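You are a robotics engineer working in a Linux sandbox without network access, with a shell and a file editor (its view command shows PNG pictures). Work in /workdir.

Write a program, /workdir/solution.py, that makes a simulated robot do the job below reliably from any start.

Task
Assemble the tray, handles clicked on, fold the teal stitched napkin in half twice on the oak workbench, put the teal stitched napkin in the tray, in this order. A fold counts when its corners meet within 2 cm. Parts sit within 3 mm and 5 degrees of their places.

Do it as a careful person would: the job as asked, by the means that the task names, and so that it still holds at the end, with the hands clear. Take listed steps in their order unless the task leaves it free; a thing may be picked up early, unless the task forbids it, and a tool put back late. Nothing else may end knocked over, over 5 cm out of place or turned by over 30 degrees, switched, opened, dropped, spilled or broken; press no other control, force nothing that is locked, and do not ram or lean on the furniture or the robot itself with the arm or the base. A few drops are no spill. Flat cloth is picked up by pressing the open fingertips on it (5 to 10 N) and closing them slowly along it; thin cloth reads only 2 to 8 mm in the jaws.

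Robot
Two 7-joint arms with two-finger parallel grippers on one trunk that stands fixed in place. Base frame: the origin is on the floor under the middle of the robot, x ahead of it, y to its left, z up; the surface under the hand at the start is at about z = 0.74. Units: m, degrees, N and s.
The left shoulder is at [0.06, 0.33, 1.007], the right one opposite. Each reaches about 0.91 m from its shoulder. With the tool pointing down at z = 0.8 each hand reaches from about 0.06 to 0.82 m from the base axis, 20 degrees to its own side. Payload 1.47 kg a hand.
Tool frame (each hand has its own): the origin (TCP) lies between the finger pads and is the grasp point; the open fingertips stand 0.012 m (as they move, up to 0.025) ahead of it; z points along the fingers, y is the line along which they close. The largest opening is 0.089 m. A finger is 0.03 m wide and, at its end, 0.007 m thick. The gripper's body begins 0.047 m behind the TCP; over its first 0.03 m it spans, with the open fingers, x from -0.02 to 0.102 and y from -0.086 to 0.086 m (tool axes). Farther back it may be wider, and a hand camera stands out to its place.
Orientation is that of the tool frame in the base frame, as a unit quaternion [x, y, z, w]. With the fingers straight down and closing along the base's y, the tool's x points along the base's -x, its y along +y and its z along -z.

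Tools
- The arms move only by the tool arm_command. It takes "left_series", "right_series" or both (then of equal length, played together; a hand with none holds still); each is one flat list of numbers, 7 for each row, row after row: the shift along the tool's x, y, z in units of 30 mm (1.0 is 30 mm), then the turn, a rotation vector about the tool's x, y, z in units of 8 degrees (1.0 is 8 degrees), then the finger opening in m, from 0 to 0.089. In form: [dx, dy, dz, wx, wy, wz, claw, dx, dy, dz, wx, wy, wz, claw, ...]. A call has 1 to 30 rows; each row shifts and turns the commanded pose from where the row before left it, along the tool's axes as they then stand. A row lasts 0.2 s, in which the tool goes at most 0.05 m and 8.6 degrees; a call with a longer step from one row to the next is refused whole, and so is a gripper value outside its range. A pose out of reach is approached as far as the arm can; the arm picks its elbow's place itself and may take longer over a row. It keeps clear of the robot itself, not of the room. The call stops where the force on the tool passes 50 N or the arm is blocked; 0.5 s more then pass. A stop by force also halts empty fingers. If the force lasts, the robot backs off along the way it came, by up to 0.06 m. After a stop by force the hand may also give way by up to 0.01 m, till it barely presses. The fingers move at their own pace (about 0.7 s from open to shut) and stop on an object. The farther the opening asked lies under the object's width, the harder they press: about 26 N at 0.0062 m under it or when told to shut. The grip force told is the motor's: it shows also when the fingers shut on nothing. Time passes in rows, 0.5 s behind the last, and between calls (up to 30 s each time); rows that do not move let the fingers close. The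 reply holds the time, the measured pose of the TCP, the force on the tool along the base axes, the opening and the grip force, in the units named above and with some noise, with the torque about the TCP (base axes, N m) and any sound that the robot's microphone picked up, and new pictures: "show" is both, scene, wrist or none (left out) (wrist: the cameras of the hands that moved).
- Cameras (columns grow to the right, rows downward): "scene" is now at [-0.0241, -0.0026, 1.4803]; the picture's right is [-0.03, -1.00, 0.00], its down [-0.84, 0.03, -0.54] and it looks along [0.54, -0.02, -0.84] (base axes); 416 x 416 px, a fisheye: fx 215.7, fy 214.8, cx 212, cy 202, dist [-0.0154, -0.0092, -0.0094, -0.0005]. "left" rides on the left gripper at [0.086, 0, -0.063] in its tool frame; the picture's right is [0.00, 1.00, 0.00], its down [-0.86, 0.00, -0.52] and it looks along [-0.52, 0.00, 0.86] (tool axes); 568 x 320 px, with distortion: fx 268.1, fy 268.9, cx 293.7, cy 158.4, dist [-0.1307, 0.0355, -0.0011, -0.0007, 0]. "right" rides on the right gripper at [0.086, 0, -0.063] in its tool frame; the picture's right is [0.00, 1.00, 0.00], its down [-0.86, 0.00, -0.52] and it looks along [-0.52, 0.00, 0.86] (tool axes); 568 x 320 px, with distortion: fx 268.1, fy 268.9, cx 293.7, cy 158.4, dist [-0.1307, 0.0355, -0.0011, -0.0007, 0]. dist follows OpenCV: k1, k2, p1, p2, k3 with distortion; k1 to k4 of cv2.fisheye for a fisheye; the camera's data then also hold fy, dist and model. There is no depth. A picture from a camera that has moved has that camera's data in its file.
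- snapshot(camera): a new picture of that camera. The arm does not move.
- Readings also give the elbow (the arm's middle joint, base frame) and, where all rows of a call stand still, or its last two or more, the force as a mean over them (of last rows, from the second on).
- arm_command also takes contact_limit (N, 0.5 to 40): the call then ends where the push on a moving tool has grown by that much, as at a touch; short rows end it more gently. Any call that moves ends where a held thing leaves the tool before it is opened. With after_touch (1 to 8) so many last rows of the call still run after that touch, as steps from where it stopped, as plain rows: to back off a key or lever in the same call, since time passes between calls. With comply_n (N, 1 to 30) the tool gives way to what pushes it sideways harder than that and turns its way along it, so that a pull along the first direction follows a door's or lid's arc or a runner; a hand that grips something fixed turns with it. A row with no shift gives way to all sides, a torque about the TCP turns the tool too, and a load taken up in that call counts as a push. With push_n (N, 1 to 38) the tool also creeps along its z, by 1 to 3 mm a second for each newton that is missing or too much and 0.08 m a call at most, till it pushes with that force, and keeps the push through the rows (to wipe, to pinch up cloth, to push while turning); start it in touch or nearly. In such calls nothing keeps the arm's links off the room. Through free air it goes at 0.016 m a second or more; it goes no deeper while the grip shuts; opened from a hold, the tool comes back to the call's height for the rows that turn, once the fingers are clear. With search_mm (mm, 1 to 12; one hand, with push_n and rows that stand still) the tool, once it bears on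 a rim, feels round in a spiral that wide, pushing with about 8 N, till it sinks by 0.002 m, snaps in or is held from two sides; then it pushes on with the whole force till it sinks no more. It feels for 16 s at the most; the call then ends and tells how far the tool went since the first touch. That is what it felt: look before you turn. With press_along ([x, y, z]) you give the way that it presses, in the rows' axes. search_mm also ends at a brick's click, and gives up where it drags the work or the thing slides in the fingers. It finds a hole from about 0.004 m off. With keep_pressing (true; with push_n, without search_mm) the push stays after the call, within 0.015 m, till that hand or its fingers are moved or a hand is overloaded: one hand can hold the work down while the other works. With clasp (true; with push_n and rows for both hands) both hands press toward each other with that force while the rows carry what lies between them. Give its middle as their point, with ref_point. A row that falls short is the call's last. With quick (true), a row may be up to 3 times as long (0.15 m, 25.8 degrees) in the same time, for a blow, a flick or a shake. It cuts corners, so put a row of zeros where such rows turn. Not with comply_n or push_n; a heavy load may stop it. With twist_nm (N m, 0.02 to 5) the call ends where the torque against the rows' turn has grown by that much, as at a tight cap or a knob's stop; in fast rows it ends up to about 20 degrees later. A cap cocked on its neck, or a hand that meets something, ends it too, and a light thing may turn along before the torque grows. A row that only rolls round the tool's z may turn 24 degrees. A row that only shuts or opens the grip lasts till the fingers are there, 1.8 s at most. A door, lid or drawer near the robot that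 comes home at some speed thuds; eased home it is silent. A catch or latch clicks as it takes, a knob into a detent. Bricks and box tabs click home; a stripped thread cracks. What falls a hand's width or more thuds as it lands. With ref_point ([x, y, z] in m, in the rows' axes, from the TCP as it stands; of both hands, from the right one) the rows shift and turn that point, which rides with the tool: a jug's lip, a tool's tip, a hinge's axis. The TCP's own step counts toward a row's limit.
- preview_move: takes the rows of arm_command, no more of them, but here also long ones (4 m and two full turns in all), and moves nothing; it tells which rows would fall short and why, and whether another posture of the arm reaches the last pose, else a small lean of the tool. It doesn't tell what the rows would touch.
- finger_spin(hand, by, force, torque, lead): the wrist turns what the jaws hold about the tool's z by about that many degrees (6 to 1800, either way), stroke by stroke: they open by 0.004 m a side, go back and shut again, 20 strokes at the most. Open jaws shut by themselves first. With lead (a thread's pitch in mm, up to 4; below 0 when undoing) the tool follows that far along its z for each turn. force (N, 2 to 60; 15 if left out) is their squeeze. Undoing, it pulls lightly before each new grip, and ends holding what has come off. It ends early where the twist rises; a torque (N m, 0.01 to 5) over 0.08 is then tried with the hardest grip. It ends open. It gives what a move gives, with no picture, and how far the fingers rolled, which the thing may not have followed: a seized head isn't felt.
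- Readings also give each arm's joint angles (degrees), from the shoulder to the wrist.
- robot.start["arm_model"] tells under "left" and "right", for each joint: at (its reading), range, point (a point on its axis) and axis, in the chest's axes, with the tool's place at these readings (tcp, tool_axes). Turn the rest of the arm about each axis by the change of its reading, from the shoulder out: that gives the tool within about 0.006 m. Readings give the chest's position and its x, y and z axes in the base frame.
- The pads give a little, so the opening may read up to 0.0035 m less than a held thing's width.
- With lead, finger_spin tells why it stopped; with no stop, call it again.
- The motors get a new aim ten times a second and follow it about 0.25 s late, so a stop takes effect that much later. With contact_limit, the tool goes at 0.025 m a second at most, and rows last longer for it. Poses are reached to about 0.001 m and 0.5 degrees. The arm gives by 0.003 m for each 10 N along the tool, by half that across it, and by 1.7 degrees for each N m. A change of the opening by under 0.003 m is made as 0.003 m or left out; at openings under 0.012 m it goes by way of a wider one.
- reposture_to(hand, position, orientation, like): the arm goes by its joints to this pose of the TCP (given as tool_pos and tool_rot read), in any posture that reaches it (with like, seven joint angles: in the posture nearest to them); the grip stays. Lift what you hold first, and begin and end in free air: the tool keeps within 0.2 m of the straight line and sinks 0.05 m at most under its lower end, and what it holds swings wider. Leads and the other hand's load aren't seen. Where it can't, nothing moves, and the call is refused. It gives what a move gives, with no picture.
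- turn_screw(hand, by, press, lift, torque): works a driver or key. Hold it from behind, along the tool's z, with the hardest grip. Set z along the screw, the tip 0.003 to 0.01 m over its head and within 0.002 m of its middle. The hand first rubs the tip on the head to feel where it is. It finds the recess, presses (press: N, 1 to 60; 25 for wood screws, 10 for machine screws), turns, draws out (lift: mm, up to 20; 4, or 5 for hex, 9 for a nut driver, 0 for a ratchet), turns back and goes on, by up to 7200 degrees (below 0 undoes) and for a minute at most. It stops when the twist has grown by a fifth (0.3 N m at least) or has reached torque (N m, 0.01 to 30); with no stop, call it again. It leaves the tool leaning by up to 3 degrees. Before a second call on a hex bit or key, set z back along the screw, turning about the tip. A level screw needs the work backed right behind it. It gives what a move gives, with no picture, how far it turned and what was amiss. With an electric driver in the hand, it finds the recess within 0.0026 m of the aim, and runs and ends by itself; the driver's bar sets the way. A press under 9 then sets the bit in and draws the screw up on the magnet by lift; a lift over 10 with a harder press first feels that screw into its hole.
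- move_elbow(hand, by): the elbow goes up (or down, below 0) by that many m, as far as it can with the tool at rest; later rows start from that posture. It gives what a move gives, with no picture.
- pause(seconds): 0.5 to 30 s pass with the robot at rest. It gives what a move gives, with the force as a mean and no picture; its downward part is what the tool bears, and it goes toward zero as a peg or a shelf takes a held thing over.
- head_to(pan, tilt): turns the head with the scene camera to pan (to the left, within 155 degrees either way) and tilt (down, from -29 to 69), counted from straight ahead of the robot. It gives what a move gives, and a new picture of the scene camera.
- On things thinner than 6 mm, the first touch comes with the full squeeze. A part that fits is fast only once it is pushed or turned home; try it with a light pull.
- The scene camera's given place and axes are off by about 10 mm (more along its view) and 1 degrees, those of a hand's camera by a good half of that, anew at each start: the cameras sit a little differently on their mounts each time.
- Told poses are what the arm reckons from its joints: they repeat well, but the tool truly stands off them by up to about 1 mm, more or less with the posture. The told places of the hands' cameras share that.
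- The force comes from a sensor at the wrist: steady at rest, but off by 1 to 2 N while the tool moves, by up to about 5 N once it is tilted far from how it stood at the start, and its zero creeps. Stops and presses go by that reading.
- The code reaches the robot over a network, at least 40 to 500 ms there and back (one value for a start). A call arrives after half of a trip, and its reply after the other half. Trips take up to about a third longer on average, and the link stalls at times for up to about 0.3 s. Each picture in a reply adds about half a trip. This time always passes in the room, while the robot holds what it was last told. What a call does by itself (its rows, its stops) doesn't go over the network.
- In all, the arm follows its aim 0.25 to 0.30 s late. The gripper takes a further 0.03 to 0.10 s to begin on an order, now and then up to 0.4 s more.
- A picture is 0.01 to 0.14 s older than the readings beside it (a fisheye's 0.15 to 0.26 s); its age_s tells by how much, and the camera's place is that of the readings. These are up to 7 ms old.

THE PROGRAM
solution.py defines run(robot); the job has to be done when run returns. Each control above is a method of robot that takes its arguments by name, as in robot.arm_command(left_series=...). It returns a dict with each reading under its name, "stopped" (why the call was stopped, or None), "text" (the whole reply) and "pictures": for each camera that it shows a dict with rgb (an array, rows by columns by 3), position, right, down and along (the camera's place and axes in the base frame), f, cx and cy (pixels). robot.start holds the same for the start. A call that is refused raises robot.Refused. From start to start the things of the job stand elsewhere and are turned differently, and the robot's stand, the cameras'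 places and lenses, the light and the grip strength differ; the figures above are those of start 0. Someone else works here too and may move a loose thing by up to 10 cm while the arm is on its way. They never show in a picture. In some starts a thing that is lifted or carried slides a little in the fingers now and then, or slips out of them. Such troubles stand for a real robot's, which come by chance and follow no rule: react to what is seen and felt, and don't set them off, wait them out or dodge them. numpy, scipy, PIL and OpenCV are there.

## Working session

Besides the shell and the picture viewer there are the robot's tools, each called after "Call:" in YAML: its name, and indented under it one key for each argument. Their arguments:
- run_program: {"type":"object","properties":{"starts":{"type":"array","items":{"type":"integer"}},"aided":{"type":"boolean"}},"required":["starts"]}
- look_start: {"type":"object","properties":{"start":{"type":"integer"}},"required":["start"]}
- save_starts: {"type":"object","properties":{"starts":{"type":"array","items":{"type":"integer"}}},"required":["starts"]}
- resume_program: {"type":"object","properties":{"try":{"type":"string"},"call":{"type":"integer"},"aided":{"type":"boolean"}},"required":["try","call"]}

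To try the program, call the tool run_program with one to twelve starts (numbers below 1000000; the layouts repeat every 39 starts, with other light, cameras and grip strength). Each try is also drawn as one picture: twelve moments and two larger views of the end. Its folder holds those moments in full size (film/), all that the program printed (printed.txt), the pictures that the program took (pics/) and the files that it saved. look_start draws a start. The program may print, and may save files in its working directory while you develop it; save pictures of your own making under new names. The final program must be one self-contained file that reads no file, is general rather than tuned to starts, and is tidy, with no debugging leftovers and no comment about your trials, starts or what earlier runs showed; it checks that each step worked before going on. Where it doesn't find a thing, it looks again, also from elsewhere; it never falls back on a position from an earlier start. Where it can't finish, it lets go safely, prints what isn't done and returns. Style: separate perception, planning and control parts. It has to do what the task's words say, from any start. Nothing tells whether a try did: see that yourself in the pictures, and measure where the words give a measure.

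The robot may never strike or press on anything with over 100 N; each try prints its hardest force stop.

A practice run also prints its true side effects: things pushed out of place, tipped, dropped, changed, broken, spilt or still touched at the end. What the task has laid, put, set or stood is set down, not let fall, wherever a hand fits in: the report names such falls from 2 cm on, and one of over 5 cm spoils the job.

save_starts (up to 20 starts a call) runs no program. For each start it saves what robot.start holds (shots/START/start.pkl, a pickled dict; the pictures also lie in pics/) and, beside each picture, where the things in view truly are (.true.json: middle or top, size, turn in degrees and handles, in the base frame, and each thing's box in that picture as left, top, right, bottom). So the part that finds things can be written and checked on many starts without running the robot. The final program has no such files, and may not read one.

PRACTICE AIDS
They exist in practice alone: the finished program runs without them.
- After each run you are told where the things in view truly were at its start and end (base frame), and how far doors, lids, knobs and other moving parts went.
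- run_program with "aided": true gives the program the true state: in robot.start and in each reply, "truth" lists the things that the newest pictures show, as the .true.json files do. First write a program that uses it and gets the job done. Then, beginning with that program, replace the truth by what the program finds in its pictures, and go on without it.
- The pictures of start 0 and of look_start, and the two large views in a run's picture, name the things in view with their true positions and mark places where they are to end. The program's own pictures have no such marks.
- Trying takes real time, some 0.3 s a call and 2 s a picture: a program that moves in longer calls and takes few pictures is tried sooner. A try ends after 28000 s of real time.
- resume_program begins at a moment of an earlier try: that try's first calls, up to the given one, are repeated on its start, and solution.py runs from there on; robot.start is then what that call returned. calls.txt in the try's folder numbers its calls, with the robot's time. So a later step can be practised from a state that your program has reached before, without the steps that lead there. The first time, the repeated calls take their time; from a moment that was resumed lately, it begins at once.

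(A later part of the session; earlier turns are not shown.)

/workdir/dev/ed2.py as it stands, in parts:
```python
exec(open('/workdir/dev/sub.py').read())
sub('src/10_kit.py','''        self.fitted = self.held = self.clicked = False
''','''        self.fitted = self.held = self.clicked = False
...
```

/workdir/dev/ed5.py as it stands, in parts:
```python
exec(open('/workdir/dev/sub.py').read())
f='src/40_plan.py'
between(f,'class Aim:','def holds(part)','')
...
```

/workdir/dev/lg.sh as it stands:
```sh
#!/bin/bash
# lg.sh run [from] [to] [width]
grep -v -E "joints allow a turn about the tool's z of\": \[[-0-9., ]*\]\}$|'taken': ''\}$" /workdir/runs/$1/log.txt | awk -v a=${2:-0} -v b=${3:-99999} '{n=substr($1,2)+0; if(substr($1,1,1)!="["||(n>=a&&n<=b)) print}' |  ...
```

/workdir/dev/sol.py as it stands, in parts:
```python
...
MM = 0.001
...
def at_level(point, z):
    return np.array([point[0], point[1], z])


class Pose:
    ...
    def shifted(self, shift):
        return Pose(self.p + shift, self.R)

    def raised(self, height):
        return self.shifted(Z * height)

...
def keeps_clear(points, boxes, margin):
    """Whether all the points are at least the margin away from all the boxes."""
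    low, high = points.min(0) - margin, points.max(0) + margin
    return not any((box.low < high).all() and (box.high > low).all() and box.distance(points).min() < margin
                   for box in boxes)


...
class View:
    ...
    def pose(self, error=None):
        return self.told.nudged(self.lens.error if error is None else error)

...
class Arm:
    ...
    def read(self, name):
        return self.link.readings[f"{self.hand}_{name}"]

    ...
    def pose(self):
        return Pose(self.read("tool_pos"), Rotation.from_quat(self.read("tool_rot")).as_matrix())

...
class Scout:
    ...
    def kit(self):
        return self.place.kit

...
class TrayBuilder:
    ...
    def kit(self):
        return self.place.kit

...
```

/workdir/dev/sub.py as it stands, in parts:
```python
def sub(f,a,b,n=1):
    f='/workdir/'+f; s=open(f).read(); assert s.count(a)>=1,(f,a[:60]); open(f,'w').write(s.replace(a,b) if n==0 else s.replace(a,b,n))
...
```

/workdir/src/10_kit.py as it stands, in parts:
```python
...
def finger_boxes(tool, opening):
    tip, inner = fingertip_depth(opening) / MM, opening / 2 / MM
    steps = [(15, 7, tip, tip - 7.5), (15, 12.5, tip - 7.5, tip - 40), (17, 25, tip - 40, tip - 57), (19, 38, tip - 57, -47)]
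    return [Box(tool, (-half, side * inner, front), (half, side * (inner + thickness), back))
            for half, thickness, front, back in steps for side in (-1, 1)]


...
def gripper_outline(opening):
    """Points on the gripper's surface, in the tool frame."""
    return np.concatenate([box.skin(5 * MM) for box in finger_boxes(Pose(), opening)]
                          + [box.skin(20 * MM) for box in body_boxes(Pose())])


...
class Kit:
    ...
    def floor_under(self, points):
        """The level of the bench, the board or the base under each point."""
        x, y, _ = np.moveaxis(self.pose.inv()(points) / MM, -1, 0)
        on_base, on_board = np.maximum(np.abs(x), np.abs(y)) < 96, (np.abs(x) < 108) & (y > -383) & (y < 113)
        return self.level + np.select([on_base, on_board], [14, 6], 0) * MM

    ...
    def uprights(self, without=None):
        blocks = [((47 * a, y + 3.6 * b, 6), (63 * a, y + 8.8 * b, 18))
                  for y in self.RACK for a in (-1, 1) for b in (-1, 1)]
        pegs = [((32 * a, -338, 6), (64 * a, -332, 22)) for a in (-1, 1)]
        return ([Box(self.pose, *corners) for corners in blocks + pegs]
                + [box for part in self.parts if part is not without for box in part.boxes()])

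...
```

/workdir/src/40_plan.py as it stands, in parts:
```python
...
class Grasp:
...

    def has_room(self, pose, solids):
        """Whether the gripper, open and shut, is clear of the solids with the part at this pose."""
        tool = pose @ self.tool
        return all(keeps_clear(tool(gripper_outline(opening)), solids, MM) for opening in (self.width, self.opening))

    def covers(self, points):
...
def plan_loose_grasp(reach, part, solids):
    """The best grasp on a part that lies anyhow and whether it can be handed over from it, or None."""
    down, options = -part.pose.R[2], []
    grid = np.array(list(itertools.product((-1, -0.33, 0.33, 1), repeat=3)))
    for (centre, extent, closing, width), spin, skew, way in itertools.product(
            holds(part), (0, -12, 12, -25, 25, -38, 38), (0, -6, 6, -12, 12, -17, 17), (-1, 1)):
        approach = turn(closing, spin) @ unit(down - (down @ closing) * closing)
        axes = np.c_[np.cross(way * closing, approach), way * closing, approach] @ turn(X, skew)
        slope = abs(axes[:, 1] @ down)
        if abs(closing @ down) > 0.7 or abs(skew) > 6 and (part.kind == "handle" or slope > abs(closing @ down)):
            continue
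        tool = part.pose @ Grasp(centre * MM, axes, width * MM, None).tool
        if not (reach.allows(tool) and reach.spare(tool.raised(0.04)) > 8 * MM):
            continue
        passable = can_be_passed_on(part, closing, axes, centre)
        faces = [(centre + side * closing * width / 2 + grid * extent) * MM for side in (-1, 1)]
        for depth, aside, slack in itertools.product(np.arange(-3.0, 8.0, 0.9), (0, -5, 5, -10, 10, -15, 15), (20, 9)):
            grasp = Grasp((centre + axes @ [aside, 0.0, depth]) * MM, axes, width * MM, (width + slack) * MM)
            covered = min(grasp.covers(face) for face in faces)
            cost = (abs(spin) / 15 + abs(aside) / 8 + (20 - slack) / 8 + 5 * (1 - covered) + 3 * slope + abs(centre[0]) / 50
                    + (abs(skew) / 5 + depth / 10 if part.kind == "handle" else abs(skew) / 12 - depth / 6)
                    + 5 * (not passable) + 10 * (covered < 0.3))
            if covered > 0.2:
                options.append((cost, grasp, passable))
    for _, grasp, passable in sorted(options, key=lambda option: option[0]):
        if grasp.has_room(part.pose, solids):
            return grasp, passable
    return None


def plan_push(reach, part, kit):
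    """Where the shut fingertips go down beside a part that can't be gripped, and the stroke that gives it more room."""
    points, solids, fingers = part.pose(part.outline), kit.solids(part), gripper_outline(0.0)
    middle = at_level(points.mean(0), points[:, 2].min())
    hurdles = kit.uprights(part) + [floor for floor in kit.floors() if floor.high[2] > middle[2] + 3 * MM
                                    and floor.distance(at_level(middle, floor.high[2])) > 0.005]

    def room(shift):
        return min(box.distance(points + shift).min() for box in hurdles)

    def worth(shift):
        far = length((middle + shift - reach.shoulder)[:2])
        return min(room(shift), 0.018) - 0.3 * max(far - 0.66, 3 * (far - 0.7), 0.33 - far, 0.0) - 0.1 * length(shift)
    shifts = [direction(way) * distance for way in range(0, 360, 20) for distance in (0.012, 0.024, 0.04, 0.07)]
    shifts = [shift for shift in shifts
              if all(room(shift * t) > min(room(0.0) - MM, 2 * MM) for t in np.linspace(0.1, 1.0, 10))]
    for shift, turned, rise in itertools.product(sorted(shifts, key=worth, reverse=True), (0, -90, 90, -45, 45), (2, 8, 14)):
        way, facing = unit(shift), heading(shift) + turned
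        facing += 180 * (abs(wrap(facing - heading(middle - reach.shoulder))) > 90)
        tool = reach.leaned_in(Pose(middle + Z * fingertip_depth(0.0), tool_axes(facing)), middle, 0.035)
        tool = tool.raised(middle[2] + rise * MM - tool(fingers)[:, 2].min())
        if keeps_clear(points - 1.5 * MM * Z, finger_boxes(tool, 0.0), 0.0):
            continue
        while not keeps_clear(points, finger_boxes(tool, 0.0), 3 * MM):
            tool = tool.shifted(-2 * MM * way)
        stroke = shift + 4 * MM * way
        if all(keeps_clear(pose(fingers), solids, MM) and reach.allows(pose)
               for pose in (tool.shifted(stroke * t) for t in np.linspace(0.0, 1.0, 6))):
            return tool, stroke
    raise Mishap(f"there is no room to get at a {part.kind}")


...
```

```bash
cd /workdir; cat src/50_control.py; cat dev/h10.py; cat dev/h11.py; cat dev/fin.sh; cat dev/x_f.py
```

```text
# ======================================================================================
# Control
# ======================================================================================
SAG = 0.02  # how far a held part may slide down in the fingers unnoticed


class Link:
    """The robot's controls, and what it last told."""

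    def __init__(self, robot):
        self.robot, self.readings, self.arms, self.heard = robot, dict(robot.start), [], ""

    def call(self, control, **arguments):
        try:
            reply = getattr(self.robot, control)(**arguments)
        except self.robot.Refused as refusal:
            raise Mishap(f"{control} was refused: {refusal}") from None
        self.readings.update(reply)
        self.heard = reply.get("heard", "")
        for arm in self.arms:
            arm.follow_load(reply["stopped"] or "")
        return reply

    def play(self, rows_of, **options):
        """Run each hand's rows, all together. Tells whether they ended at a touch."""
        count = len(next(iter(rows_of.values())))
        for first in range(0, count, 30):
            series = {f"{arm.hand}_series": np.ravel(rows[first:first + 30]).tolist() for arm, rows in rows_of.items()}
            reply = self.call("arm_command", **series, **options)
            stopped = reply["stopped"] or ""
            if "as much as was asked" in stopped:
                return True
            if stopped:
                raise Mishap(stopped)
        return False

    def move(self, goals_of, step=0.045, rest=0, tries=1, **options):
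        """Take each hand through its goals, in step with the other; tells whether that ended at a touch."""
        paths = {arm: [arm.pose] for arm in goals_of}
        for goals in zip(*goals_of.values()):
            count = max(len(arm.reach.between(paths[arm][-1], goal, step)) for arm, goal in zip(paths, goals))
            for arm, goal in zip(paths, goals):
                paths[arm] += arm.reach.between(paths[arm][-1], goal, step, count)
        touched = self.play({arm: arm.rows(path) + arm.still(rest) for arm, path in paths.items()}, **options)
        if touched or "push_n" in options or all(arm.is_at(path[-1]) for arm, path in paths.items()):
            return touched
        if not tries:
            raise FellShort("the arm fell short of a pose")
        return self.move({arm: path[-1:] for arm, path in paths.items()}, step, rest, tries - 1, **options)


class FellShort(Mishap):
    pass


class Arm:
    """One arm with its gripper and its camera."""

    def __init__(self, link, hand):
        self.link, self.hand = link, hand
        self.reach, self.lens = Reach(link.readings, hand), Lens()
        self.opening = min(WIDE_OPEN, self.width)
        self.load = self.grasp = None
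        link.arms.append(self)

    def read(self, name):
        return self.link.readings[f"{self.hand}_{name}"]

    @property
    def pose(self):
        return Pose(self.read("tool_pos"), Rotation.from_quat(self.read("tool_rot")).as_matrix())

    @property
    def force(self):
        return np.array(self.read("force"))

    @property
    def width(self):
        return self.read("grip_width")

    @property
    def is_wound_up(self):
        return abs(self.read("joint angles")[2]) > 60

    def is_at(self, goal):
        return length(goal.p - self.pose.p) < 0.012 and length(rotation_vector(goal.R @ self.pose.R.T)) < 0.06

    def boxes(self):
        return finger_boxes(self.pose, self.width) + body_boxes(self.pose)

    def outline(self, sag=0.0):
        """Points on the gripper and on the part that it holds, were that to slide down by `sag`, in the tool frame."""
        points = gripper_outline(round(max(self.opening, self.width), 3))
        if not self.load:
            return points
        held = self.grasp.tool.inv()(self.load.outline)
        return np.r_[points, held, held - sag * self.pose.R[2]]

    def take_load(self, part, grasp):
        self.load, self.grasp, part.held = part, grasp, True

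    def give_up_load(self):
        part, self.load = self.load, None
        part.held = any(arm.load is part for arm in self.link.arms)

    def follow_load(self, stopped):
        """Keep the held part's pose up to date, and notice when it is gone."""
        if self.load:
            part = self.load
            part.pose = self.pose @ self.grasp.tool.inv()
            if "left the tool" in stopped or self.width < self.grasp.width / 2:
                self.give_up_load()
                if not part.held:
                    part.pose = part.pose.raised(BENCH_LEVEL + 0.015 - part.middle[2])
                raise Mishap(f"a {part.kind} slipped out of the fingers")

    def rows(self, path):
        changes = [a.inv() @ b for a, b in zip(path, path[1:])]
        return [[*(change.p / 0.03), *(np.degrees(rotation_vector(change.R)) / 8.0), self.opening] for change in changes]

    def still(self, count):
        return [[0.0] * 6 + [self.opening]] * count

    def move(self, *goals, **options):
        return self.link.move({self: goals}, **options)

    def line_up(self, goal):
        """Go to the goal and take out what is left of the error across the bench."""
        for _ in range(3):
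            self.move(goal, step=0.012, rest=2)
            if np.abs(goal.p - self.pose.p)[:2].max() < 0.55 * MM:
                break

    def feel_towards(self, goal, force, step=3 * MM):
        """Go slowly towards the goal; tells whether the tool touched something on the way."""
        return self.move(goal, step=step, contact_limit=force)

    def press_down(self, force, *goals, rest=4, step=0.5 * MM):
        """Push straight down with the force, while sliding through the goals if there are any."""
        self.move(*goals, step=step, rest=rest, push_n=force, press_along=(self.pose.R.T @ -Z).tolist())

    def grip(self, opening):
        self.opening = float(np.clip(opening, 0.0, WIDE_OPEN))
        self.link.play({self: self.still(1)})

    def reposture(self, goal):
        """Go to the pose with the elbow up and the wrist in the middle of its range."""
        like = np.clip(self.reach.angles(goal), *self.reach.limits.T)
        self.link.call("reposture_to", hand=self.hand, position=goal.p.tolist(),
                       orientation=Rotation.from_matrix(goal.R).as_quat().tolist(), like=like.tolist())

    def look(self):
        picture = self.link.call("snapshot", camera=self.hand)["pictures"][self.hand]
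        return View(picture, self.lens, self.width)


class Workplace:
    """Both arms and the head at the bench, with what is known to stand on it."""

    def __init__(self, robot):
        self.link = Link(robot)
        self.left, self.right = Arm(self.link, "left"), Arm(self.link, "right")
        self.head_lens, self.kit = Lens(), None

    def other(self, arm):
        return self.right if arm is self.left else self.left

    def solids(self, without=None):
        return self.kit.solids(without) if self.kit else []

    def parking(self, arm):
        return Pose([0.48, 0.52 * np.sign(arm.reach.shoulder[1]), BENCH_LEVEL + 0.24], tool_axes(0))

    def park(self, arm):
        self.travel(arm, self.parking(arm))

    def travel(self, arm, goal, rest=0):
        """Go to the goal clear of everything."""
        solids = self.solids(arm.load) + self.other(arm).boxes()
        if not arm.load and arm.is_wound_up:
            self.unwind(arm)
        try:
            arm.move(*plan_route(arm.reach, arm.pose, goal, arm.outline(SAG), solids), rest=rest)
        except FellShort:
            if arm.load:
                raise
            self.unwind(arm)
            arm.move(*plan_route(arm.reach, arm.pose, goal, arm.outline(), solids), rest=rest)

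    def unwind(self, arm):
        """Rise into free air and bring the elbow back up."""
        high = Pose(at_level(arm.pose.p, max(arm.pose.p[2], BENCH_LEVEL + 0.2)), arm.pose.R)
        try:
            arm.move(high)
        except FellShort:
            pass
        outward = at_level(arm.pose.p - arm.reach.shoulder, 0.0)
        above = arm.reach.shoulder + unit(outward) * np.clip(length(outward), 0.4, 0.6)
        try:
            arm.reposture(Pose(at_level(above, high.p[2]), tool_axes(heading(outward))))
        except Mishap:
            arm.reposture(self.parking(arm))

    def look_at(self, arm, target, distance, facing=None, slant=0.0, aside=0.0):
        facing = heading(target - arm.reach.shoulder) if facing is None else facing
        arm.opening = arm.opening if arm.load else WIDE_OPEN
        pose = plan_view(arm.reach, arm.outline(SAG), self.solids(arm.load), target, distance, facing, slant, aside)
        self.travel(arm, pose, rest=2)
        return arm.look()

    def look_twice(self, arm, target, distance, facing=None, slant=0.0):
        """Two views of the target, from its left and its right."""
        return [self.look_at(arm, target, distance, facing, slant, way * 0.27 * distance) for way in (-1, 1)]

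    def overview(self, pan=0.0, tilt=55.0):
        self.link.call("head_to", pan=pan, tilt=tilt)
        self.link.call("pause", seconds=0.5)
        return View(self.link.call("snapshot", camera="scene")["pictures"]["scene"], self.head_lens)
exec(open('/workdir/dev/dv.py').read())
st=ld('shots/28/start.pkl'); reach=Reach(st,'right')
r=Run('062_start418'); kit=r.kit
for s in kit.sides: s.pose=kit.pose@s.place; s.fitted=True
h=Part('handle',Pose(*ld('/tmp/h.pkl'))); kit.handles=[h]
def chain():
    out=[]
    for k in range(4):
        g=plan_loose_grasp(reach,h,kit.solids(h))
        if g: return out+[round(g[0].width*1000)]
        try: T,s=plan_push(reach,h,kit)
        except Mishap: return out+['nopush']
        out.append((s*1000).round().astype(int)[:2].tolist()); h.pose=h.pose.shifted(s-4*MM*unit(s))
    return out
print(chain())
base=Pose(R=turn(X,97)); base=base.raised(-base(h.outline)[:,2].min())
rng=np.random.default_rng(1)
for k in range(250):
    kit.pose=Pose([rng.choice([.588,.638,.688]),rng.choice([-.175,-.125,-.075,-.025,.025]),.74])
    for s in kit.sides: s.pose=kit.pose@s.place
    while 1:
        P=kit.pose@Pose([rng.uniform(-.1,.1),rng.uniform(-.37,-.11),.006],turn(Z,rng.uniform(0,360)))@base
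        if keeps_clear(P(h.outline),kit.uprights(h)+kit.floors()[2:],0.5*MM): break
    h.pose=P; m=(kit.pose.inv()(h.middle)*1000).round()[:2]; c=chain()
    if len(c)>1 or c==['nopush']: print(m,round(P.yaw),kit.pose.p[:2],c)
exec(open('/workdir/dev/dv.py').read())
st=ld('shots/28/start.pkl'); reach=Reach(st,'right')
r=Run('063_start426'); kit=r.kit; s=kit.sides[0]; s.pose=Pose([.5944,-.2892,.746],turn(Z,6.5))
print(plan_fitting(reach,s,kit.pose@s.place,kit.solids(s)))
g=plan_loose_grasp(reach,s,kit.solids(s)); print(g and (g[0].opening,g[0].tool(Z*fingertip_depth(0.006))*1000))
n=kit.sides[2]; g=plan_fitting(reach,n,n.pose,kit.solids(n)); print(g and g[0].tool.p)
for x in(.588,.638,.688):
  for y in(-.175,-.075,.025):
    kit=Kit(Pose([x,y,.74])); o=[]
    for s in kit.sides:
        g=plan_fitting(reach,s,kit.pose@s.place,kit.solids(s)); o.append(g and (round(g[0].tool(Z*.0245)[0]*1000),round(angle_between(g[0].tool.R[:,2],-Z)),round(g[1].tilt))); s.pose=kit.pose@s.place
    for seat in Kit.SEATS:
        h=Part('handle',Pose([.42,0,.74])); kit.handles.append(h); g=plan_fitting(reach,h,kit.pose@seat,kit.solids(h)); o.append(g and (round(g[0].tool(Z*.0245)[2]*1000),round(angle_between(g[0].tool.R[:,2],-Z)))); h.pose=kit.pose@seat
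    print(x,y,o)
#!/bin/bash
# fin.sh NNN : one block per start of a full run
for d in /workdir/runs/$1_start*; do python3 - $d <<'P'
import sys,re
d=sys.argv[1]; R=[l.rstrip() for l in open(d+'/log.txt')]
out=[]
for l in R:
    m=re.match(r'\[(\d+) \d+\] (.*)',l)
    if not m: continue
    n,t=m.groups(); t=t.replace(', ',',')
    if t.startswith(('Mishap','Stopped','CRASH','While')): out.append(f"[{n}]"+t.replace('Mishap: ','')[:80])
    elif t.startswith('ODD') and 'snap' not in t: out.append(f"[{n}]"+t[4:40])
    elif t.startswith('PINCH'): out.append(t[6:])
    elif t.startswith('RESULT2'): out.append('B'+t.split()[1])
    elif t.startswith('RESULT3'): out.append('T'+t[8:])
    elif t.startswith('Done'): out.append('DONE')
    elif t.startswith('< find_side'): out.append(f"[{n}]fs"+t[18:22])
    elif t.startswith(('< plan_push','< stand_aside','< reseat')): out.append(f"[{n}]"+t.split()[1])
print(d.split('start')[1]+':',' '.join(out))
P
done
def imm(v): return np.round(np.asarray(v)*1000).astype(int).tolist()
def spread(C): return round(1000*max(np.linalg.norm(a-b) for a in C for b in C))
_N={'I':None,'ims':[],'p':''}
def corners(link):
    if 'truth' not in link.readings: _N['top']=0; _N['t']={'centre':np.zeros(3)}; return np.zeros((4,3))
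    link.call('snapshot',camera='scene')
    ts=truth('teal')
    if not ts: link.call('head_to',pan=10,tilt=55); ts=truth('teal')
    if not ts: _N['top']=0; return np.zeros((4,3))
    t=_N['t']=ts[0]; C=np.array(t['own_corners']); _N['top']=round((t['top_z']-0.74)*1000)
    if _N['I'] is None:
        o=np.argsort(-C[:,0]); fl,fr=sorted(o[:2],key=lambda i:-C[i,1]); nl,nr=sorted(o[2:],key=lambda i:-C[i,1]); _N['I']=[fl,nl,fr,nr]
    return C[_N['I']]
def _watch():
    F=NapkinFolder; pinch,drape,carry,f2,st=F.pinch,F.drape,F.carry,F.fold_second,F.stroke
    def state(s):
        C=corners(s.link); return f"{spread(C)} {imm(C-C[2:].mean(0))} z{_N['top']}"
    def pinch2(s,tools,*a,**k):
        if _N['I'] is None: corners(s.link)
        pinch(s,tools,*a,**k); _N['p']=f"w {[mm(a.width) for a in tools]}"
    def drape2(s,arms,*a):
        drape(s,arms,*a); C=corners(s.link); print('RESULT1',[imm(C[i]-C[j])[:2] for i,j in((0,1),(2,3))],_N['p'])
    def st2(s,o,*a):
        st(s,o,*a)
        if not s.strokes: print('RESULT2',state(s))
    def carry2(s,a):
        carry(s,a); print('RESULT3',state(s),'at',imm(s.kit.pose.inv()(_N['t']['centre'])[:2]),_N['p'])
    F.pinch,F.drape,F.carry,F.stroke=pinch2,drape2,carry2,st2
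    fo=find_outline; lb=F.is_left_behind
    def lb2(s,view,end):
        sh=cloth_share(view, end(np.mgrid[-0.045:-0.015:7j, 0.0:0.05:11j, 0:0:1j].reshape(3, -1).T))
        print('PINCH',f"{s.left.width*1000:.1f}/{sh:.2f}")
        return lb(view,end)
    F.is_left_behind=lb2; wf=F.work_fingers
    def wf2(s,arms,ops,**k):
        wf(s,arms,ops,**k)
        if k.get('push_n')==10 and ops[-1]==0: print('PINCH',f"w{s.left.width*1000:.1f}")
    F.work_fingers=wf2
    def fo2(view,kit,*a):
        o=fo(view,kit,*a)
        if o and o.is_whole and view.opening>0.08:
            print('O',imm(o.frame.p[:2]),round(o.frame.yaw,1),imm(o.size),round(o.area/o.size.prod(),2))
            if o.size.min()<0.2:
                im=cv2.resize(view.from_above(view.rgb[...,1],o.frame.p+Y*0.05*(o.size.max()>0.2),0.09,MM)[0][::-1,::-1],(120,120),interpolation=cv2.INTER_AREA); _N['ims'].append(cv2.cvtColor(np.clip(im*230/np.percentile(im,95),0,255).astype(np.uint8),cv2.COLOR_GRAY2BGR))
                cv2.imwrite('seq1.png',np.hstack(_N['ims'][-10:]))
        return o
    globals()['find_outline']=fo2
    sb=Outline.is_shown_by
    def sb2(o,view):
        outward = unit((o.edge - o.frame.p) * [1, 1, 0]) * 0.012
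        inner, outer = (points[view.sees(points)] for points in (o.edge - outward, o.edge + outward))
        print('SHOWN',len(inner),len(outer),round(cloth_share(view,inner),2),round(cloth_share(view,outer),2)); return sb(o,view)
    Outline.is_shown_by=sb2
    trace(None,'plan_carry',lambda r,reach,sq,kit:f"give {fp(r[2])} roll {reach.roll(r[2]):.0f} spare {[round(reach.spare(p)*1000) for p in r]} clear {1000*min(b.distance(r[2](gripper_outline(WIDE_OPEN))).min() for b in kit.uprights()):.1f}")
_watch(); TrayBuilder.ATTEMPTS=7
```

```bash
cd /workdir; cat dev/h12.py; cat dev/dv.py; dev/fin.sh 064
```

```text
exec(open('/workdir/dev/dv.py').read())
st=ld('shots/28/start.pkl'); reach=Reach(st,'right')
ims=[]
for name,n,p in(('064_start1006',195,[.605,-.447,.75]),('064_start1006',218,[.6,-.45,.75]),('064_start1030',190,[.762,-.494,.75])):
    r=Run(name,'sides'); ks=[k for k,c in r.pics if k<=n][-2:]; kit=r.kit
    for s in kit.sides: s.pose=kit.pose@s.place
    h=Part('handle',Pose()); kit.handles=[h]; h.pose=kit.settled(h,find_handle([r.view(k) for k in ks],np.array(p),kit,(),h))
    g,_=plan_loose_grasp(reach,h,kit.solids(h)); T=h.pose@g.tool
    print(kit.pose.p,kit.pose.yaw,r.truth(ks[0],'board') or r.truth(ks[0],'napkin tray'))
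    print([round(1000*min(b.distance(T(gripper_outline(o))).min() for b in kit.uprights(h)),1) for o in(g.opening,g.width)])
    for k in ks:
        im,d=zoom(r.view(k),np.array(p),70,3)
        for b in kit.uprights(h)[:18]+finger_boxes(T,g.opening)[:2]:
            C=b.pose(np.array(list(itertools.product((-1,1),repeat=3)))*b.half)
            for i,j in itertools.combinations(range(8),2):
                if bin(i^j).count('1')==1: d(C[[i,j]],(0,255,0),True)
        ims.append(im)
tile(ims[::2]+ims[1::2],3)
import sys,pickle,time,json,glob,os; sys.path.insert(0,'/workdir/dev')
from sol import *
np.set_printoptions(linewidth=200,suppress=True,precision=2)
def rect(view,pose,U,V,u0,u1,v0,v1,off=(0,0,0),k=8,gain=1.5,step=5):
    u=np.arange(u0,u1,1/k);v=np.arange(v1,v0,-1/k)
    P=(np.array(off)+u[None,:,None]*np.array(U)+v[:,None,None]*np.array(V))*MM
    m=view.project(pose(P)).astype(np.float32)
    im=np.clip(cv2.remap(view.rgb[:,:,::-1].copy(),m[...,0],m[...,1],cv2.INTER_CUBIC)*gain,0,255).astype(np.uint8)
    for a in range(-300,300,step):
        x=int(round((a-u0)*k));y=int(round((v1-a)*k))
        if 0<=x<im.shape[1]: im[::8,x]=(0,255,0); cv2.putText(im,str(a),(x+1,10),0,0.35,(0,255,255),1)
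        if 0<=y<im.shape[0]: im[y,::8]=(0,255,0); cv2.putText(im,str(a),(1,y-1),0,0.35,(0,255,255),1)
    return im
def tile(ims,cols,out='dev/v.png'):
    H=max(i.shape[0] for i in ims);W=max(i.shape[1] for i in ims)
    ims=[cv2.copyMakeBorder(i,0,H-i.shape[0],0,W-i.shape[1],0) for i in ims]
    while len(ims)%cols: ims.append(ims[0]*0)
    cv2.imwrite(out,np.vstack([np.hstack(ims[r:r+cols]) for r in range(0,len(ims),cols)]))
def ld(f): return pickle.load(open(f,'rb'))
def things(s,name=None):
    out=[]
    for cam in('scene','right','left'):
        for t in json.load(open(f'/workdir/shots/{s}/pics/000_{cam}.true.json'))['things']:
            t.pop('box',None)
            if t not in out: out.append(t)
    return [t for t in out if name is None or t['name']==name]
def bgr(V,g=1.2): return np.clip(V.rgb[:,:,::-1]*g,0,255).astype(np.uint8).copy()
def clearance(P,boxes,e=0.1): return min(b.distance(P).min() for b in boxes)
class Run:
    def __init__(s,name,tag='survey'):
        s.d=f'/workdir/runs/{name}'; s.meta={m['n']:m for m in map(json.loads,open(s.d+'/meta.jsonl'))}
        s.lens={c:Lens() for c in('left','right','scene')}; s.kit=None
        if tag and os.path.exists(f'{s.d}/state_{tag}.pkl'):
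            st=ld(f'{s.d}/state_{tag}.pkl')
            for c,(e,b) in st['lens'].items(): s.lens[c].error=e; s.lens[c].bench_colour=b
            s.kit=Kit(Pose(*st['kit'][:2])); s.parts=st['kit'][2]
        files=sorted((int(os.path.basename(f)[:-4].split('_')[0]),os.path.basename(f)[:-4].split('_')[1]) for f in glob.glob(s.d+'/pics/*.png'))
        files=[f for f in files if f[0]>0]
        calls=[n for n,m in sorted(s.meta.items()) if m['name'] in('snapshot','head_to')]
        s.files=dict(zip(calls,files[len(files)-len(calls):] if len(files)>len(calls) else files)); s.pics=[(n,f[1]) for n,f in s.files.items()]
    def view(s,n,cam=None):
        k,cam=s.files[n] if n else (0,cam); f=f'{s.d}/pics/{k:03d}_{cam}'
        p=json.load(open(f+'.json')); p['rgb']=cv2.imread(f+'.png')[:,:,::-1].copy()
        return View(p,s.lens[cam],None if cam=='scene' else ([0.0887]+[m['w'][cam] for k,m in s.meta.items() if k<=n and m['w'][cam] is not None])[-1])
    def truth(s,n,name): return [t for t in s.meta[n]['truth'] or [] if name in t['name']]
def zoom(V,centre,half=60,k=4,g=1.3):
    c=np.round(V.project(centre)).astype(int) if len(centre)==3 else np.array(centre); o=c-half
    im=cv2.warpAffine(bgr(V,g),np.float32([[k,0,-o[0]*k+(k-1)/2],[0,k,-o[1]*k+(k-1)/2]]),(2*half*k,2*half*k),flags=cv2.INTER_CUBIC)
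    def draw(P,col=(0,255,0),line=False):
        q=np.round(((V.project(P)-o)*k+(k-1)/2)*8).astype(np.int32)
        if line: cv2.polylines(im,[q],False,col,1,cv2.LINE_AA,3)
        else:
            for a in q: cv2.circle(im,tuple(a.tolist()),8,col,-1,cv2.LINE_AA,3)
    return im,draw
def draw_handle(draw,H,col=(0,255,0)):
    draw(H(BAIL_LINE),col,True)
    for i,j in itertools.combinations(range(8),2):
        if bin(i^j).count('1')==1: draw(H(CLIP_CORNERS[[i,j]]),col,True)
def recal(r):
    T=np.array(things(int(r.d.split('start')[1])%39,'tray')[0]['top'])
    for l in r.lens.values(): l.error=np.zeros(6)
    K=Kit(Pose(at_level(T,0.74)))
    p,_=calibrate([r.view(k) for k,c in r.pics if c=='right'][:3],K,(30,30,.25,5)); r.kit=Kit(p)
    calibrate([r.view(k) for k,c in r.pics if c=='left'][:2],r.kit,(.3,.3,.1,.1))
    return r
def tpose(t):
    h=t['size'][2]/2; P=Pose(t['centre'],turn(Z,t['yaw'])@turn(X,t['tilt'])); return P@Pose([0,0,-h])
def draw_edges(im,V,E,pose,solids=(),span=2.5):
    pts,nor,pix,n=E.match(V,pose,span,solids); e=edge_misfit(V,pose,(pts,nor,pix,n))
    keep=V.sees(pose(E.points+0.5*MM*E.outward),solids)
    for q in V.project(pose(E.points[keep])): cv2.circle(im,tuple(np.round(q).astype(int).tolist()),1,(0,0,255),-1)
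    for q,a in zip(V.project(pose(pts)),e):
        cv2.circle(im,tuple(np.round(q).astype(int).tolist()),1,(0,255,0) if abs(a)<1 else (255,0,0),-1)
    return im
1000: w4.1 2.4/0.03 B11 T12 [[-3,4,6],[-3,-4,4],[3,-4,-2],[-3,4,1]] z31 at [3,-1] w [4.1] DONE
1003: [137]plan_push [150]plan_push [159]plan_push w6.7 w6.5 w6.5 w5.9 5.7/0.50 [309]a layer of the napkin stayed behind. w7.6 7.6/0.08 B11 T12 [[4,10,3],[-2,11,1],[-1,0,-2],[1,0,2]] z32 at [0,-4] w [4.1] DONE
1006: [198]the fingers met something on the way to a handle. [205]the fingers met something on the way to a handle. [209]plan_push [221]the fingers met something on the way to a handle. [228]the fingers met something on the way to a handle. [232]plan_push [244]the fingers met something on the way to a handle. [251]the fingers met something on the way to a handle. [255]plan_push [267]the fingers met something on the way to a handle. [267]Stopped: the fingers met something on the way to a handle. Not done: clicking th
1009: w4.0 3.2/0.00 B13 T15 [[0,6,4],[2,-3,3],[4,-6,-1],[-4,6,1]] z31 at [5,1] w [8.4] DONE
1012: w6.7 w3.5 2.9/0.14 B11 T14 [[-4,-6,4],[-2,-12,2],[3,1,-1],[-3,-1,0]] z32 at [3,4] w [4.5] DONE
1015: w4.4 2.3/0.00 B14 T13 [[3,2,6],[4,-7,2],[2,-4,-1],[-3,4,2]] z33 at [0,-6] w [8.5] DONE
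1018: w4.0 2.4/0.00 B12 T12 [[-5,2,4],[0,-8,2],[2,-3,-1],[-3,3,0]] z31 at [5,-1] w [4.0] DONE
1021: [92]reseat w2.9 2.4/0.00 B21 T21 [[-11,5,0],[-10,7,-1],[-10,1,-2],[9,-1,2]] z30 at [-1,1] w [7.2] DONE
1024: w6.6 w4.9 2.4/0.00 B12 T12 [[-3,7,4],[-4,0,3],[2,-3,-1],[-2,3,1]] z30 at [3,1] w [8.0] DONE
1027: w6.5 w6.5 w5.8 w6.5 6.5/0.54 [275]a layer of the napkin stayed behind. w4.7 2.5/0.08 B7 T9 [[-5,2,4],[-3,-6,2],[2,-3,0],[-2,3,0]] z32 at [3,-1] w [4.3] DONE
1030: [111]a notched side slipped out of the fingers. [137]fs1.20 [143]fs1.22 [193]the fingers met something on the way to a handle. [200]the fingers met something on the way to a handle. [204]plan_push [309]a handle slipped out of the fingers. w6.1 w4.8 3.2/0.00 B13 T12 [[-7,3,4],[-4,-5,2],[2,-4,-1],[-1,4,0]] z32 at [1,0] w [4.8] DONE
1033: w4.4 2.3/0.00 B12 T13 [[-2,-3,3],[-3,-9,2],[3,-3,0],[-4,4,0]] z43 at [5,10] w [6.4] DONE
```

```bash
cd /workdir; dev/lg.sh 064_start1003 125 175 220; cat dev/sub.py; grep -n "def keeps_clear" -A14 src/00_head.py; grep -n "class Box" -A45 src/00_head.py
```

```text
[125 212] .{'push_n': 3} r[691.0,-157.7,788.7] F[-0.5,-0.1,0.0] w5.9 J[17,48,-2,76,2,56,14] 
[125 212] < slide_in True rim [-0.  1. -0.] (0.0s)
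[126 214] .{'contact_limit': 5} r[691.0,-157.7,786.6] F[-0.6,0.2,0.7] w5.9 J[17,48,-2,77,2,56,14] stopped in row 2 (right hand): the force on the tool changed by as much as was asked; the 
[127 215] .{'push_n': 8} r[691.1,-157.6,786.5] F[-5.6,-1.3,9.2] w5.9 J[17,48,-2,76,2,56,14] 
[127 215] < lower off [-0.3,0.2,-0.2] tq [-0.07,0.34,0.02] (0.0s)
[127 215] < thread off [-0.3,0.2,-0.2] tq [-0.07,0.34,0.02] (0.0s)
[128 217] . r[691.0,-157.6,786.5] F[-0.4,0.2,0.3] w25.9 J[17,48,-2,77,2,56,14] 
[129 218] . r[691.7,-157.4,837.0] F[-0.6,0.2,0.5] w25.9 J[16,44,-2,74,2,62,14] 
[130 219] . r[648.8,-214.9,903.1] F[-0.6,0.1,0.3] w88.8 J[17,17,-6,114,-4,30,16] 
[132 221] . r[650.1,-100.7,903.6] F[-0.5,0.2,0.1] w88.8 J[28,23,-5,104,-10,36,30] 
[133 221] < fit_tray share 0.87 d [-0.2,0.5,-0.1] 0.03 err [1.6,-0.4,-0.3] true yaw -90.0 tilt 0 (0.1s)
[133 221] < fit_standing_side share 0.97 [691.7,-157.3,749.7] yaw 0.2 tilt 0.0 err [1.7,-0.3,-0.3] true yaw 0.0 tilt 0 (0.1s)
[133 221] < is_home True notched side [1.1,0.1,-0.1] yaw 0.2 tilt 0.0 (0.0s)
[133 221] < fit_sides None (3.4s)
[134 224] . r[719.5,-441.8,848.6] F[-0.5,0.2,0.2] w88.8 J[-10,32,0,103,6,20,-10] 
[136 226] . r[728.5,-339.6,848.8] F[-0.3,0.3,0.2] w88.8 J[4,32,-5,104,1,20,5] 
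[137 226] < find_handle [764.3,-383.0,752.3] yaw -141.1 tilt 102.2 err [1.2,0.2,-1.5] true yaw 38.0 tilt 97 (1.3s)
[137 226] < plan_fitting None (0.0s)
[137 226] < plan_loose_grasp None (2.1s)
[137 226] < plan_push [762.7,-438.0,777.3] [ 0.14 -0.01 -0.99] [2.8,15.8,0.0] (0.7s)
[138 232] . r[728.3,-339.4,848.8] F[-0.1,0.4,0.1] w0.0 J[4,32,-5,104,1,20,5] 
[139 235] . r[757.7,-437.8,812.2] F[-0.3,0.4,0.2] w0.0 J[-18,52,14,68,-13,53,-82] 
[140 238] .{'contact_limit': 3} r[762.9,-438.8,777.8] F[-0.4,0.3,0.2] w0.0 J[-17,56,14,67,-14,50,-82] 
[141 240] .{'contact_limit': 3} r[765.6,-421.6,777.7] F[-0.6,0.1,0.3] w0.0 J[-16,56,14,66,-14,51,-81] 
[142 241] . r[759.4,-421.8,809.4] F[-0.4,0.2,-0.9] w0.0 J[-16,52,14,69,-13,53,-81] 
[143 244] . r[723.7,-427.3,850.4] F[-0.6,0.1,0.1] w88.8 J[-8,32,0,103,6,20,-9] 
[145 246] . r[729.6,-324.7,847.7] F[-0.8,0.2,0.1] w88.8 J[6,32,-5,103,1,20,5] 
[146 246] < find_handle [764.0,-383.4,751.8] yaw -141.2 tilt 100.6 err [1.1,-0.2,-1.5] true yaw 38.0 tilt 97 (1.4s)
[147 249] . r[718.8,-442.7,847.3] F[-0.4,0.3,0.2] w88.8 J[-10,32,0,104,6,20,-10] 
[149 251] . r[728.3,-341.1,848.4] F[-0.5,0.3,0.2] w88.8 J[4,32,-5,103,2,20,4] 
[150 251] < find_handle [764.1,-383.1,752.6] yaw -141.2 tilt 102.6 err [1.0,0.2,-1.4] true yaw 38.0 tilt 97 (1.2s)
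[150 251] < plan_fitting None (0.0s)
[150 251] < plan_loose_grasp None (2.3s)
[150 251] < plan_push [762.9,-436.0,777.6] [ 0.14 -0.01 -0.99] [2.8,15.8,0.0] (0.8s)
[151 257] . r[728.3,-340.7,848.4] F[-0.5,0.1,0.2] w0.0 J[4,32,-5,103,2,20,4] 
[152 260] . r[757.5,-435.6,811.7] F[-0.4,0.3,0.2] w0.0 J[-18,52,14,69,-13,53,-82] 
[153 263] .{'contact_limit': 3} r[762.5,-436.4,777.4] F[-0.5,0.4,0.2] w0.0 J[-17,56,13,67,-14,50,-82] 
[154 265] .{'contact_limit': 3} r[765.6,-420.7,777.7] F[-0.7,0.3,0.1] w0.0 J[-16,56,13,66,-14,50,-80] 
[155 267] . r[760.6,-419.5,810.6] F[-0.5,0.4,0.3] w0.0 J[-16,52,14,68,-13,53,-80] 
[156 271] . r[722.1,-428.4,849.9] F[-0.7,0.5,0.1] w88.8 J[-8,32,0,103,6,20,-10] 
[158 273] . r[729.8,-326.9,847.1] F[-0.6,0.4,0.2] w88.8 J[5,32,-5,103,1,20,4] 
[159 273] < find_handle [764.1,-383.2,751.9] yaw -141.2 tilt 100.8 err [1.1,-0.0,-1.5] true yaw 38.0 tilt 97 (1.2s)
[159 273] < plan_fitting None (0.0s)
[159 273] < plan_loose_grasp None (2.5s)
[159 273] < plan_push [762.3,-440.1,772.3] [ 0.14 -0.01 -0.99] [2.8,15.8,0.0] (0.7s)
[160 279] . r[729.8,-326.8,847.1] F[-0.8,0.4,0.2] w0.0 J[5,32,-5,103,1,20,4] 
[161 282] . r[756.8,-439.6,807.2] F[-0.5,0.3,0.1] w0.0 J[-18,52,14,69,-13,52,-82] 
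[162 286] .{'contact_limit': 3} r[763.2,-440.3,772.8] F[-0.7,0.3,0.5] w0.0 J[-17,57,13,66,-14,50,-82] 
[163 287] .{'contact_limit': 3} r[766.5,-424.2,773.1] F[-0.7,0.6,0.4] w0.0 J[-16,57,13,66,-14,50,-81] 
[164 289] . r[761.0,-423.8,807.6] F[-0.3,0.5,0.6] w0.0 J[-16,53,14,68,-13,52,-81] 
[165 294] . r[723.9,-427.0,848.5] F[-0.8,0.6,0.2] w88.8 J[-8,32,0,103,6,20,-10] 
[167 295] . r[731.5,-326.7,847.3] F[-0.6,0.5,0.2] w88.8 J[6,32,-6,103,1,20,5] 
[168 295] < find_handle [764.8,-374.3,751.6] yaw -139.2 tilt 100.1 err [1.5,0.3,-1.5] true yaw 41.0 tilt 97 (1.2s)
[168 295] < plan_fitting None (0.0s)
[168 295] < plan_loose_grasp True w 44.0 op 53.0 tip [0.0,7.7,-6.9] z [0.   0.98 0.18] roll 134 (0.7s)
[169 302] . r[759.5,-368.9,806.0] F[-0.4,0.4,0.2] w52.9 J[-15,60,23,55,-20,68,-126] 
[170 304] .{'contact_limit': 6} r[758.5,-367.5,771.3] F[-0.7,0.5,0.3] w52.9 J[-14,63,22,56,-21,64,-126] 
[171 306] . r[758.3,-367.5,771.1] F[-0.5,0.4,0.4] w44.0 J[-14,63,22,56,-21,64,-126] 
[171 306] < plan_spot [420.0,-60.0,739.7] (0.0s)
[172 312] . r[479.9,-129.0,828.5] F[-0.8,0.5,-0.1] w44.0 J[-10,11,24,135,55,39,20] 
[173 315] . r[420.3,-78.3,804.2] F[-0.6,0.3,0.1] w44.0 J[-6,11,28,142,78,37,42] 
[174 318] . l[419.3,53.6,849.3] F[0.3,0.0,0.7] w29.7 J[-22,9,42,142,82,46,-50] 
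[175 319] . l[421.1,13.3,849.9] F[0.1,-0.4,0.7] w29.7 J[-18,12,44,139,85,40,-50] 
def sub(f,a,b,n=1):
    f='/workdir/'+f; s=open(f).read(); assert s.count(a)>=1,(f,a[:60]); open(f,'w').write(s.replace(a,b) if n==0 else s.replace(a,b,n))
def between(f,a,b,new):
    f='/workdir/'+f; s=open(f).read(); i=s.index(a); j=s.index(b,i) if b else len(s); open(f,'w').write(s[:i]+new+s[j:])
156:def keeps_clear(points, boxes, margin):
157-    """Whether all the points are at least the margin away from all the boxes."""
158-    low, high = points.min(0) - margin, points.max(0) + margin
159-    return not any((box.low < high).all() and (box.high > low).all() and box.distance(points).min() < margin
160-                   for box in boxes)
121:class Box:
122-    """A solid block between two corners (mm) of a frame."""
123-
124-    def __init__(self, frame, corner, opposite):
125-        corner, opposite = np.array(corner) * MM, np.array(opposite) * MM
126-        self.pose, self.half = frame @ Pose((corner + opposite) / 2), np.abs(opposite - corner) / 2
127-        self.to_own, extent = self.pose.inv(), np.abs(self.pose.R) @ self.half
128-        self.low, self.high = self.pose.p - extent, self.pose.p + extent
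129-
130-    def distance(self, points):
131-        """How far the points are outside the block; below zero inside it."""
132-        excess = np.abs(self.to_own(points)) - self.half
133-        return length(np.maximum(excess, 0.0)) + np.minimum(excess.max(-1), 0.0)
134-
135-    def hides(self, eye, points):
136-        start = self.to_own(eye)
137-        step = self.to_own(points) - start
138-        step[np.abs(step) < 1e-9] = 1e-9
139-        near, far = (-self.half - start) / step, (self.half - start) / step
140-        enter, leave = np.minimum(near, far).max(-1), np.maximum(near, far).min(-1)
141-        return (enter < leave) & (enter > 0) & ((1 - enter) * length(step) > 2 * MM)
142-
143-    def skin(self, spacing):
144-        ticks = [np.linspace(-h, h, int(np.ceil(2 * h / spacing)) + 1) for h in self.half]
145-        grid = np.stack(np.meshgrid(*ticks), -1).reshape(-1, 3)
146-        return self.pose(grid[(np.abs(grid) > self.half - 1e-9).any(1)])
147-
148-
149-def hidden_by(boxes, eye, points):
150-    hidden = np.zeros(np.shape(points)[:-1], bool)
151-    for box in boxes:
152-        hidden |= box.hides(eye, points)
153-    return hidden
154-
155-
156-def keeps_clear(points, boxes, margin):
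157-    """Whether all the points are at least the margin away from all the boxes."""
158-    low, high = points.min(0) - margin, points.max(0) + margin
159-    return not any((box.low < high).all() and (box.high > low).all() and box.distance(points).min() < margin
160-                   for box in boxes)
```

```bash
cd /workdir; python3 - <<'P'
exec(open('dev/sub.py').read())
sub('src/10_kit.py','blocks = [((47 * a,','blocks = [((45 * a,')
sub('src/10_kit.py','pegs = [((32 * a, -338, 6), (64 * a, -332, 22)) for a in (-1, 1)]','pegs = [((27 * a, -342.5, 6), (63.5 * a, -336, 22)) for a in (-1, 1)]')
sub('src/40_plan.py','''    def has_room(self, pose, solids):
        """Whether the gripper, open and shut, is clear of the solids with the part at this pose."""
        tool = pose @ self.tool
        return all(keeps_clear(tool(gripper_outline(opening)), solids, MM) for opening in (self.width, self.opening))
''','''    def has_room(self, pose, solids, spare=0.0):
        """Whether the gripper, open and shut, clears the solids with the part at this pose, with more to spare beside it."""
        tool = (pose @ self.tool).raised(spare)
        return all(keeps_clear(tool(gripper_outline(opening)), solids, MM + spare) for opening in (self.width, self.opening))
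''')
sub('src/40_plan.py','''            if covered > 0.2:
                options.append((cost, grasp, passable))
    for _, grasp, passable in sorted(options, key=lambda option: option[0]):
        if grasp.has_room(part.pose, solids):
            return grasp, passable
''','''            if covered > 0.2:
                options += [(cost, grasp, passable, 1.5 * MM), (cost + 2, grasp, passable, 0.0)][:1 if part.misses else 2]
    for _, grasp, passable, spare in sorted(options, key=lambda option: option[0]):
        if grasp.has_room(part.pose, solids) and grasp.has_room(part.pose, solids, spare):
            return grasp, passable
''')
sub('src/40_plan.py','''    middle = at_level(points.mean(0), points[:, 2].min())
''','''    middle, lowered = at_level(points.mean(0), max(points[:, 2].min(), kit.floor_under(points).min())), points - 1.5 * MM * Z
''')
sub('src/40_plan.py','''        if keeps_clear(points - 1.5 * MM * Z, finger_boxes(tool, 0.0), 0.0):
            continue
        while not keeps_clear(points, finger_boxes(tool, 0.0), 3 * MM):
            tool = tool.shifted(-2 * MM * way)
        stroke = shift + 4 * MM * way
''','''        if keeps_clear(lowered, finger_boxes(tool, 0.0), 0.0):
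            continue
        stroke = shift + MM * way
        while not keeps_clear(points, finger_boxes(tool, 0.0), 3 * MM):
            stroke = stroke + 2 * MM * way * keeps_clear(lowered, finger_boxes(tool, 0.0), 0.0)
            tool = tool.shifted(-2 * MM * way)
''')
P
dev/build.sh dev dev/x_f.py; time python3 dev/h12.py; time python3 dev/h11.py
```

```text
None
(0.015, array([-55. ,   0. ,  18.2]))
None
0.588 -0.175 [(0, 0, 0), (0, 0, 0), (0, 0, 0), (0, 0, 0), (3, 0), (3, 0)]
0.588 -0.075 [(0, 0, 0), (0, 0, 0), (0, 0, 0), (0, 0, 0), (3, 0), (3, 0)]
0.588 0.025 [(0, 0, 0), (0, 0, 0), (0, 0, 0), (0, 0, 0), (3, 0), (3, 0)]
0.638 -0.175 [(0, 0, 0), (0, 0, 0), (0, 0, 0), (0, 0, 0), (3, 0), (3, 0)]
0.638 -0.075 [(0, 0, 0), (0, 0, 0), (0, 0, 0), (0, 0, 0), (3, 0), (3, 0)]
0.638 0.025 [(0, 24, 0), (0, 0, 0), (0, 8, 0), (0, 0, 0), (5, 8), (3, 0)]
0.688 -0.175 [(0, 8, 3), (0, 0, 0), (0, 0, 0), (0, 0, 0), (3, 0), (3, 0)]
0.688 -0.075 [(0, 32, 3), (0, 0, 0), (0, 8, 0), (0, 0, 0), (5, 8), (3, 0)]
0.688 0.025 [(0, 40, 5), (0, 0, 0), (0, 16, 0), (0, 0, 0), (7, 16), (3, 0)]Traceback (most recent call last):
  File "/workdir/dev/h12.py", line 8, in <module>
    g,_=plan_loose_grasp(reach,h,kit.solids(h)); T=h.pose@g.tool
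    ^^^
TypeError: cannot unpack non-iterable NoneType object

real	0m7.182s
user	0m8.484s
sys	0m0.112s

real	0m9.846s
user	0m10.006s
sys	0m0.040s
```

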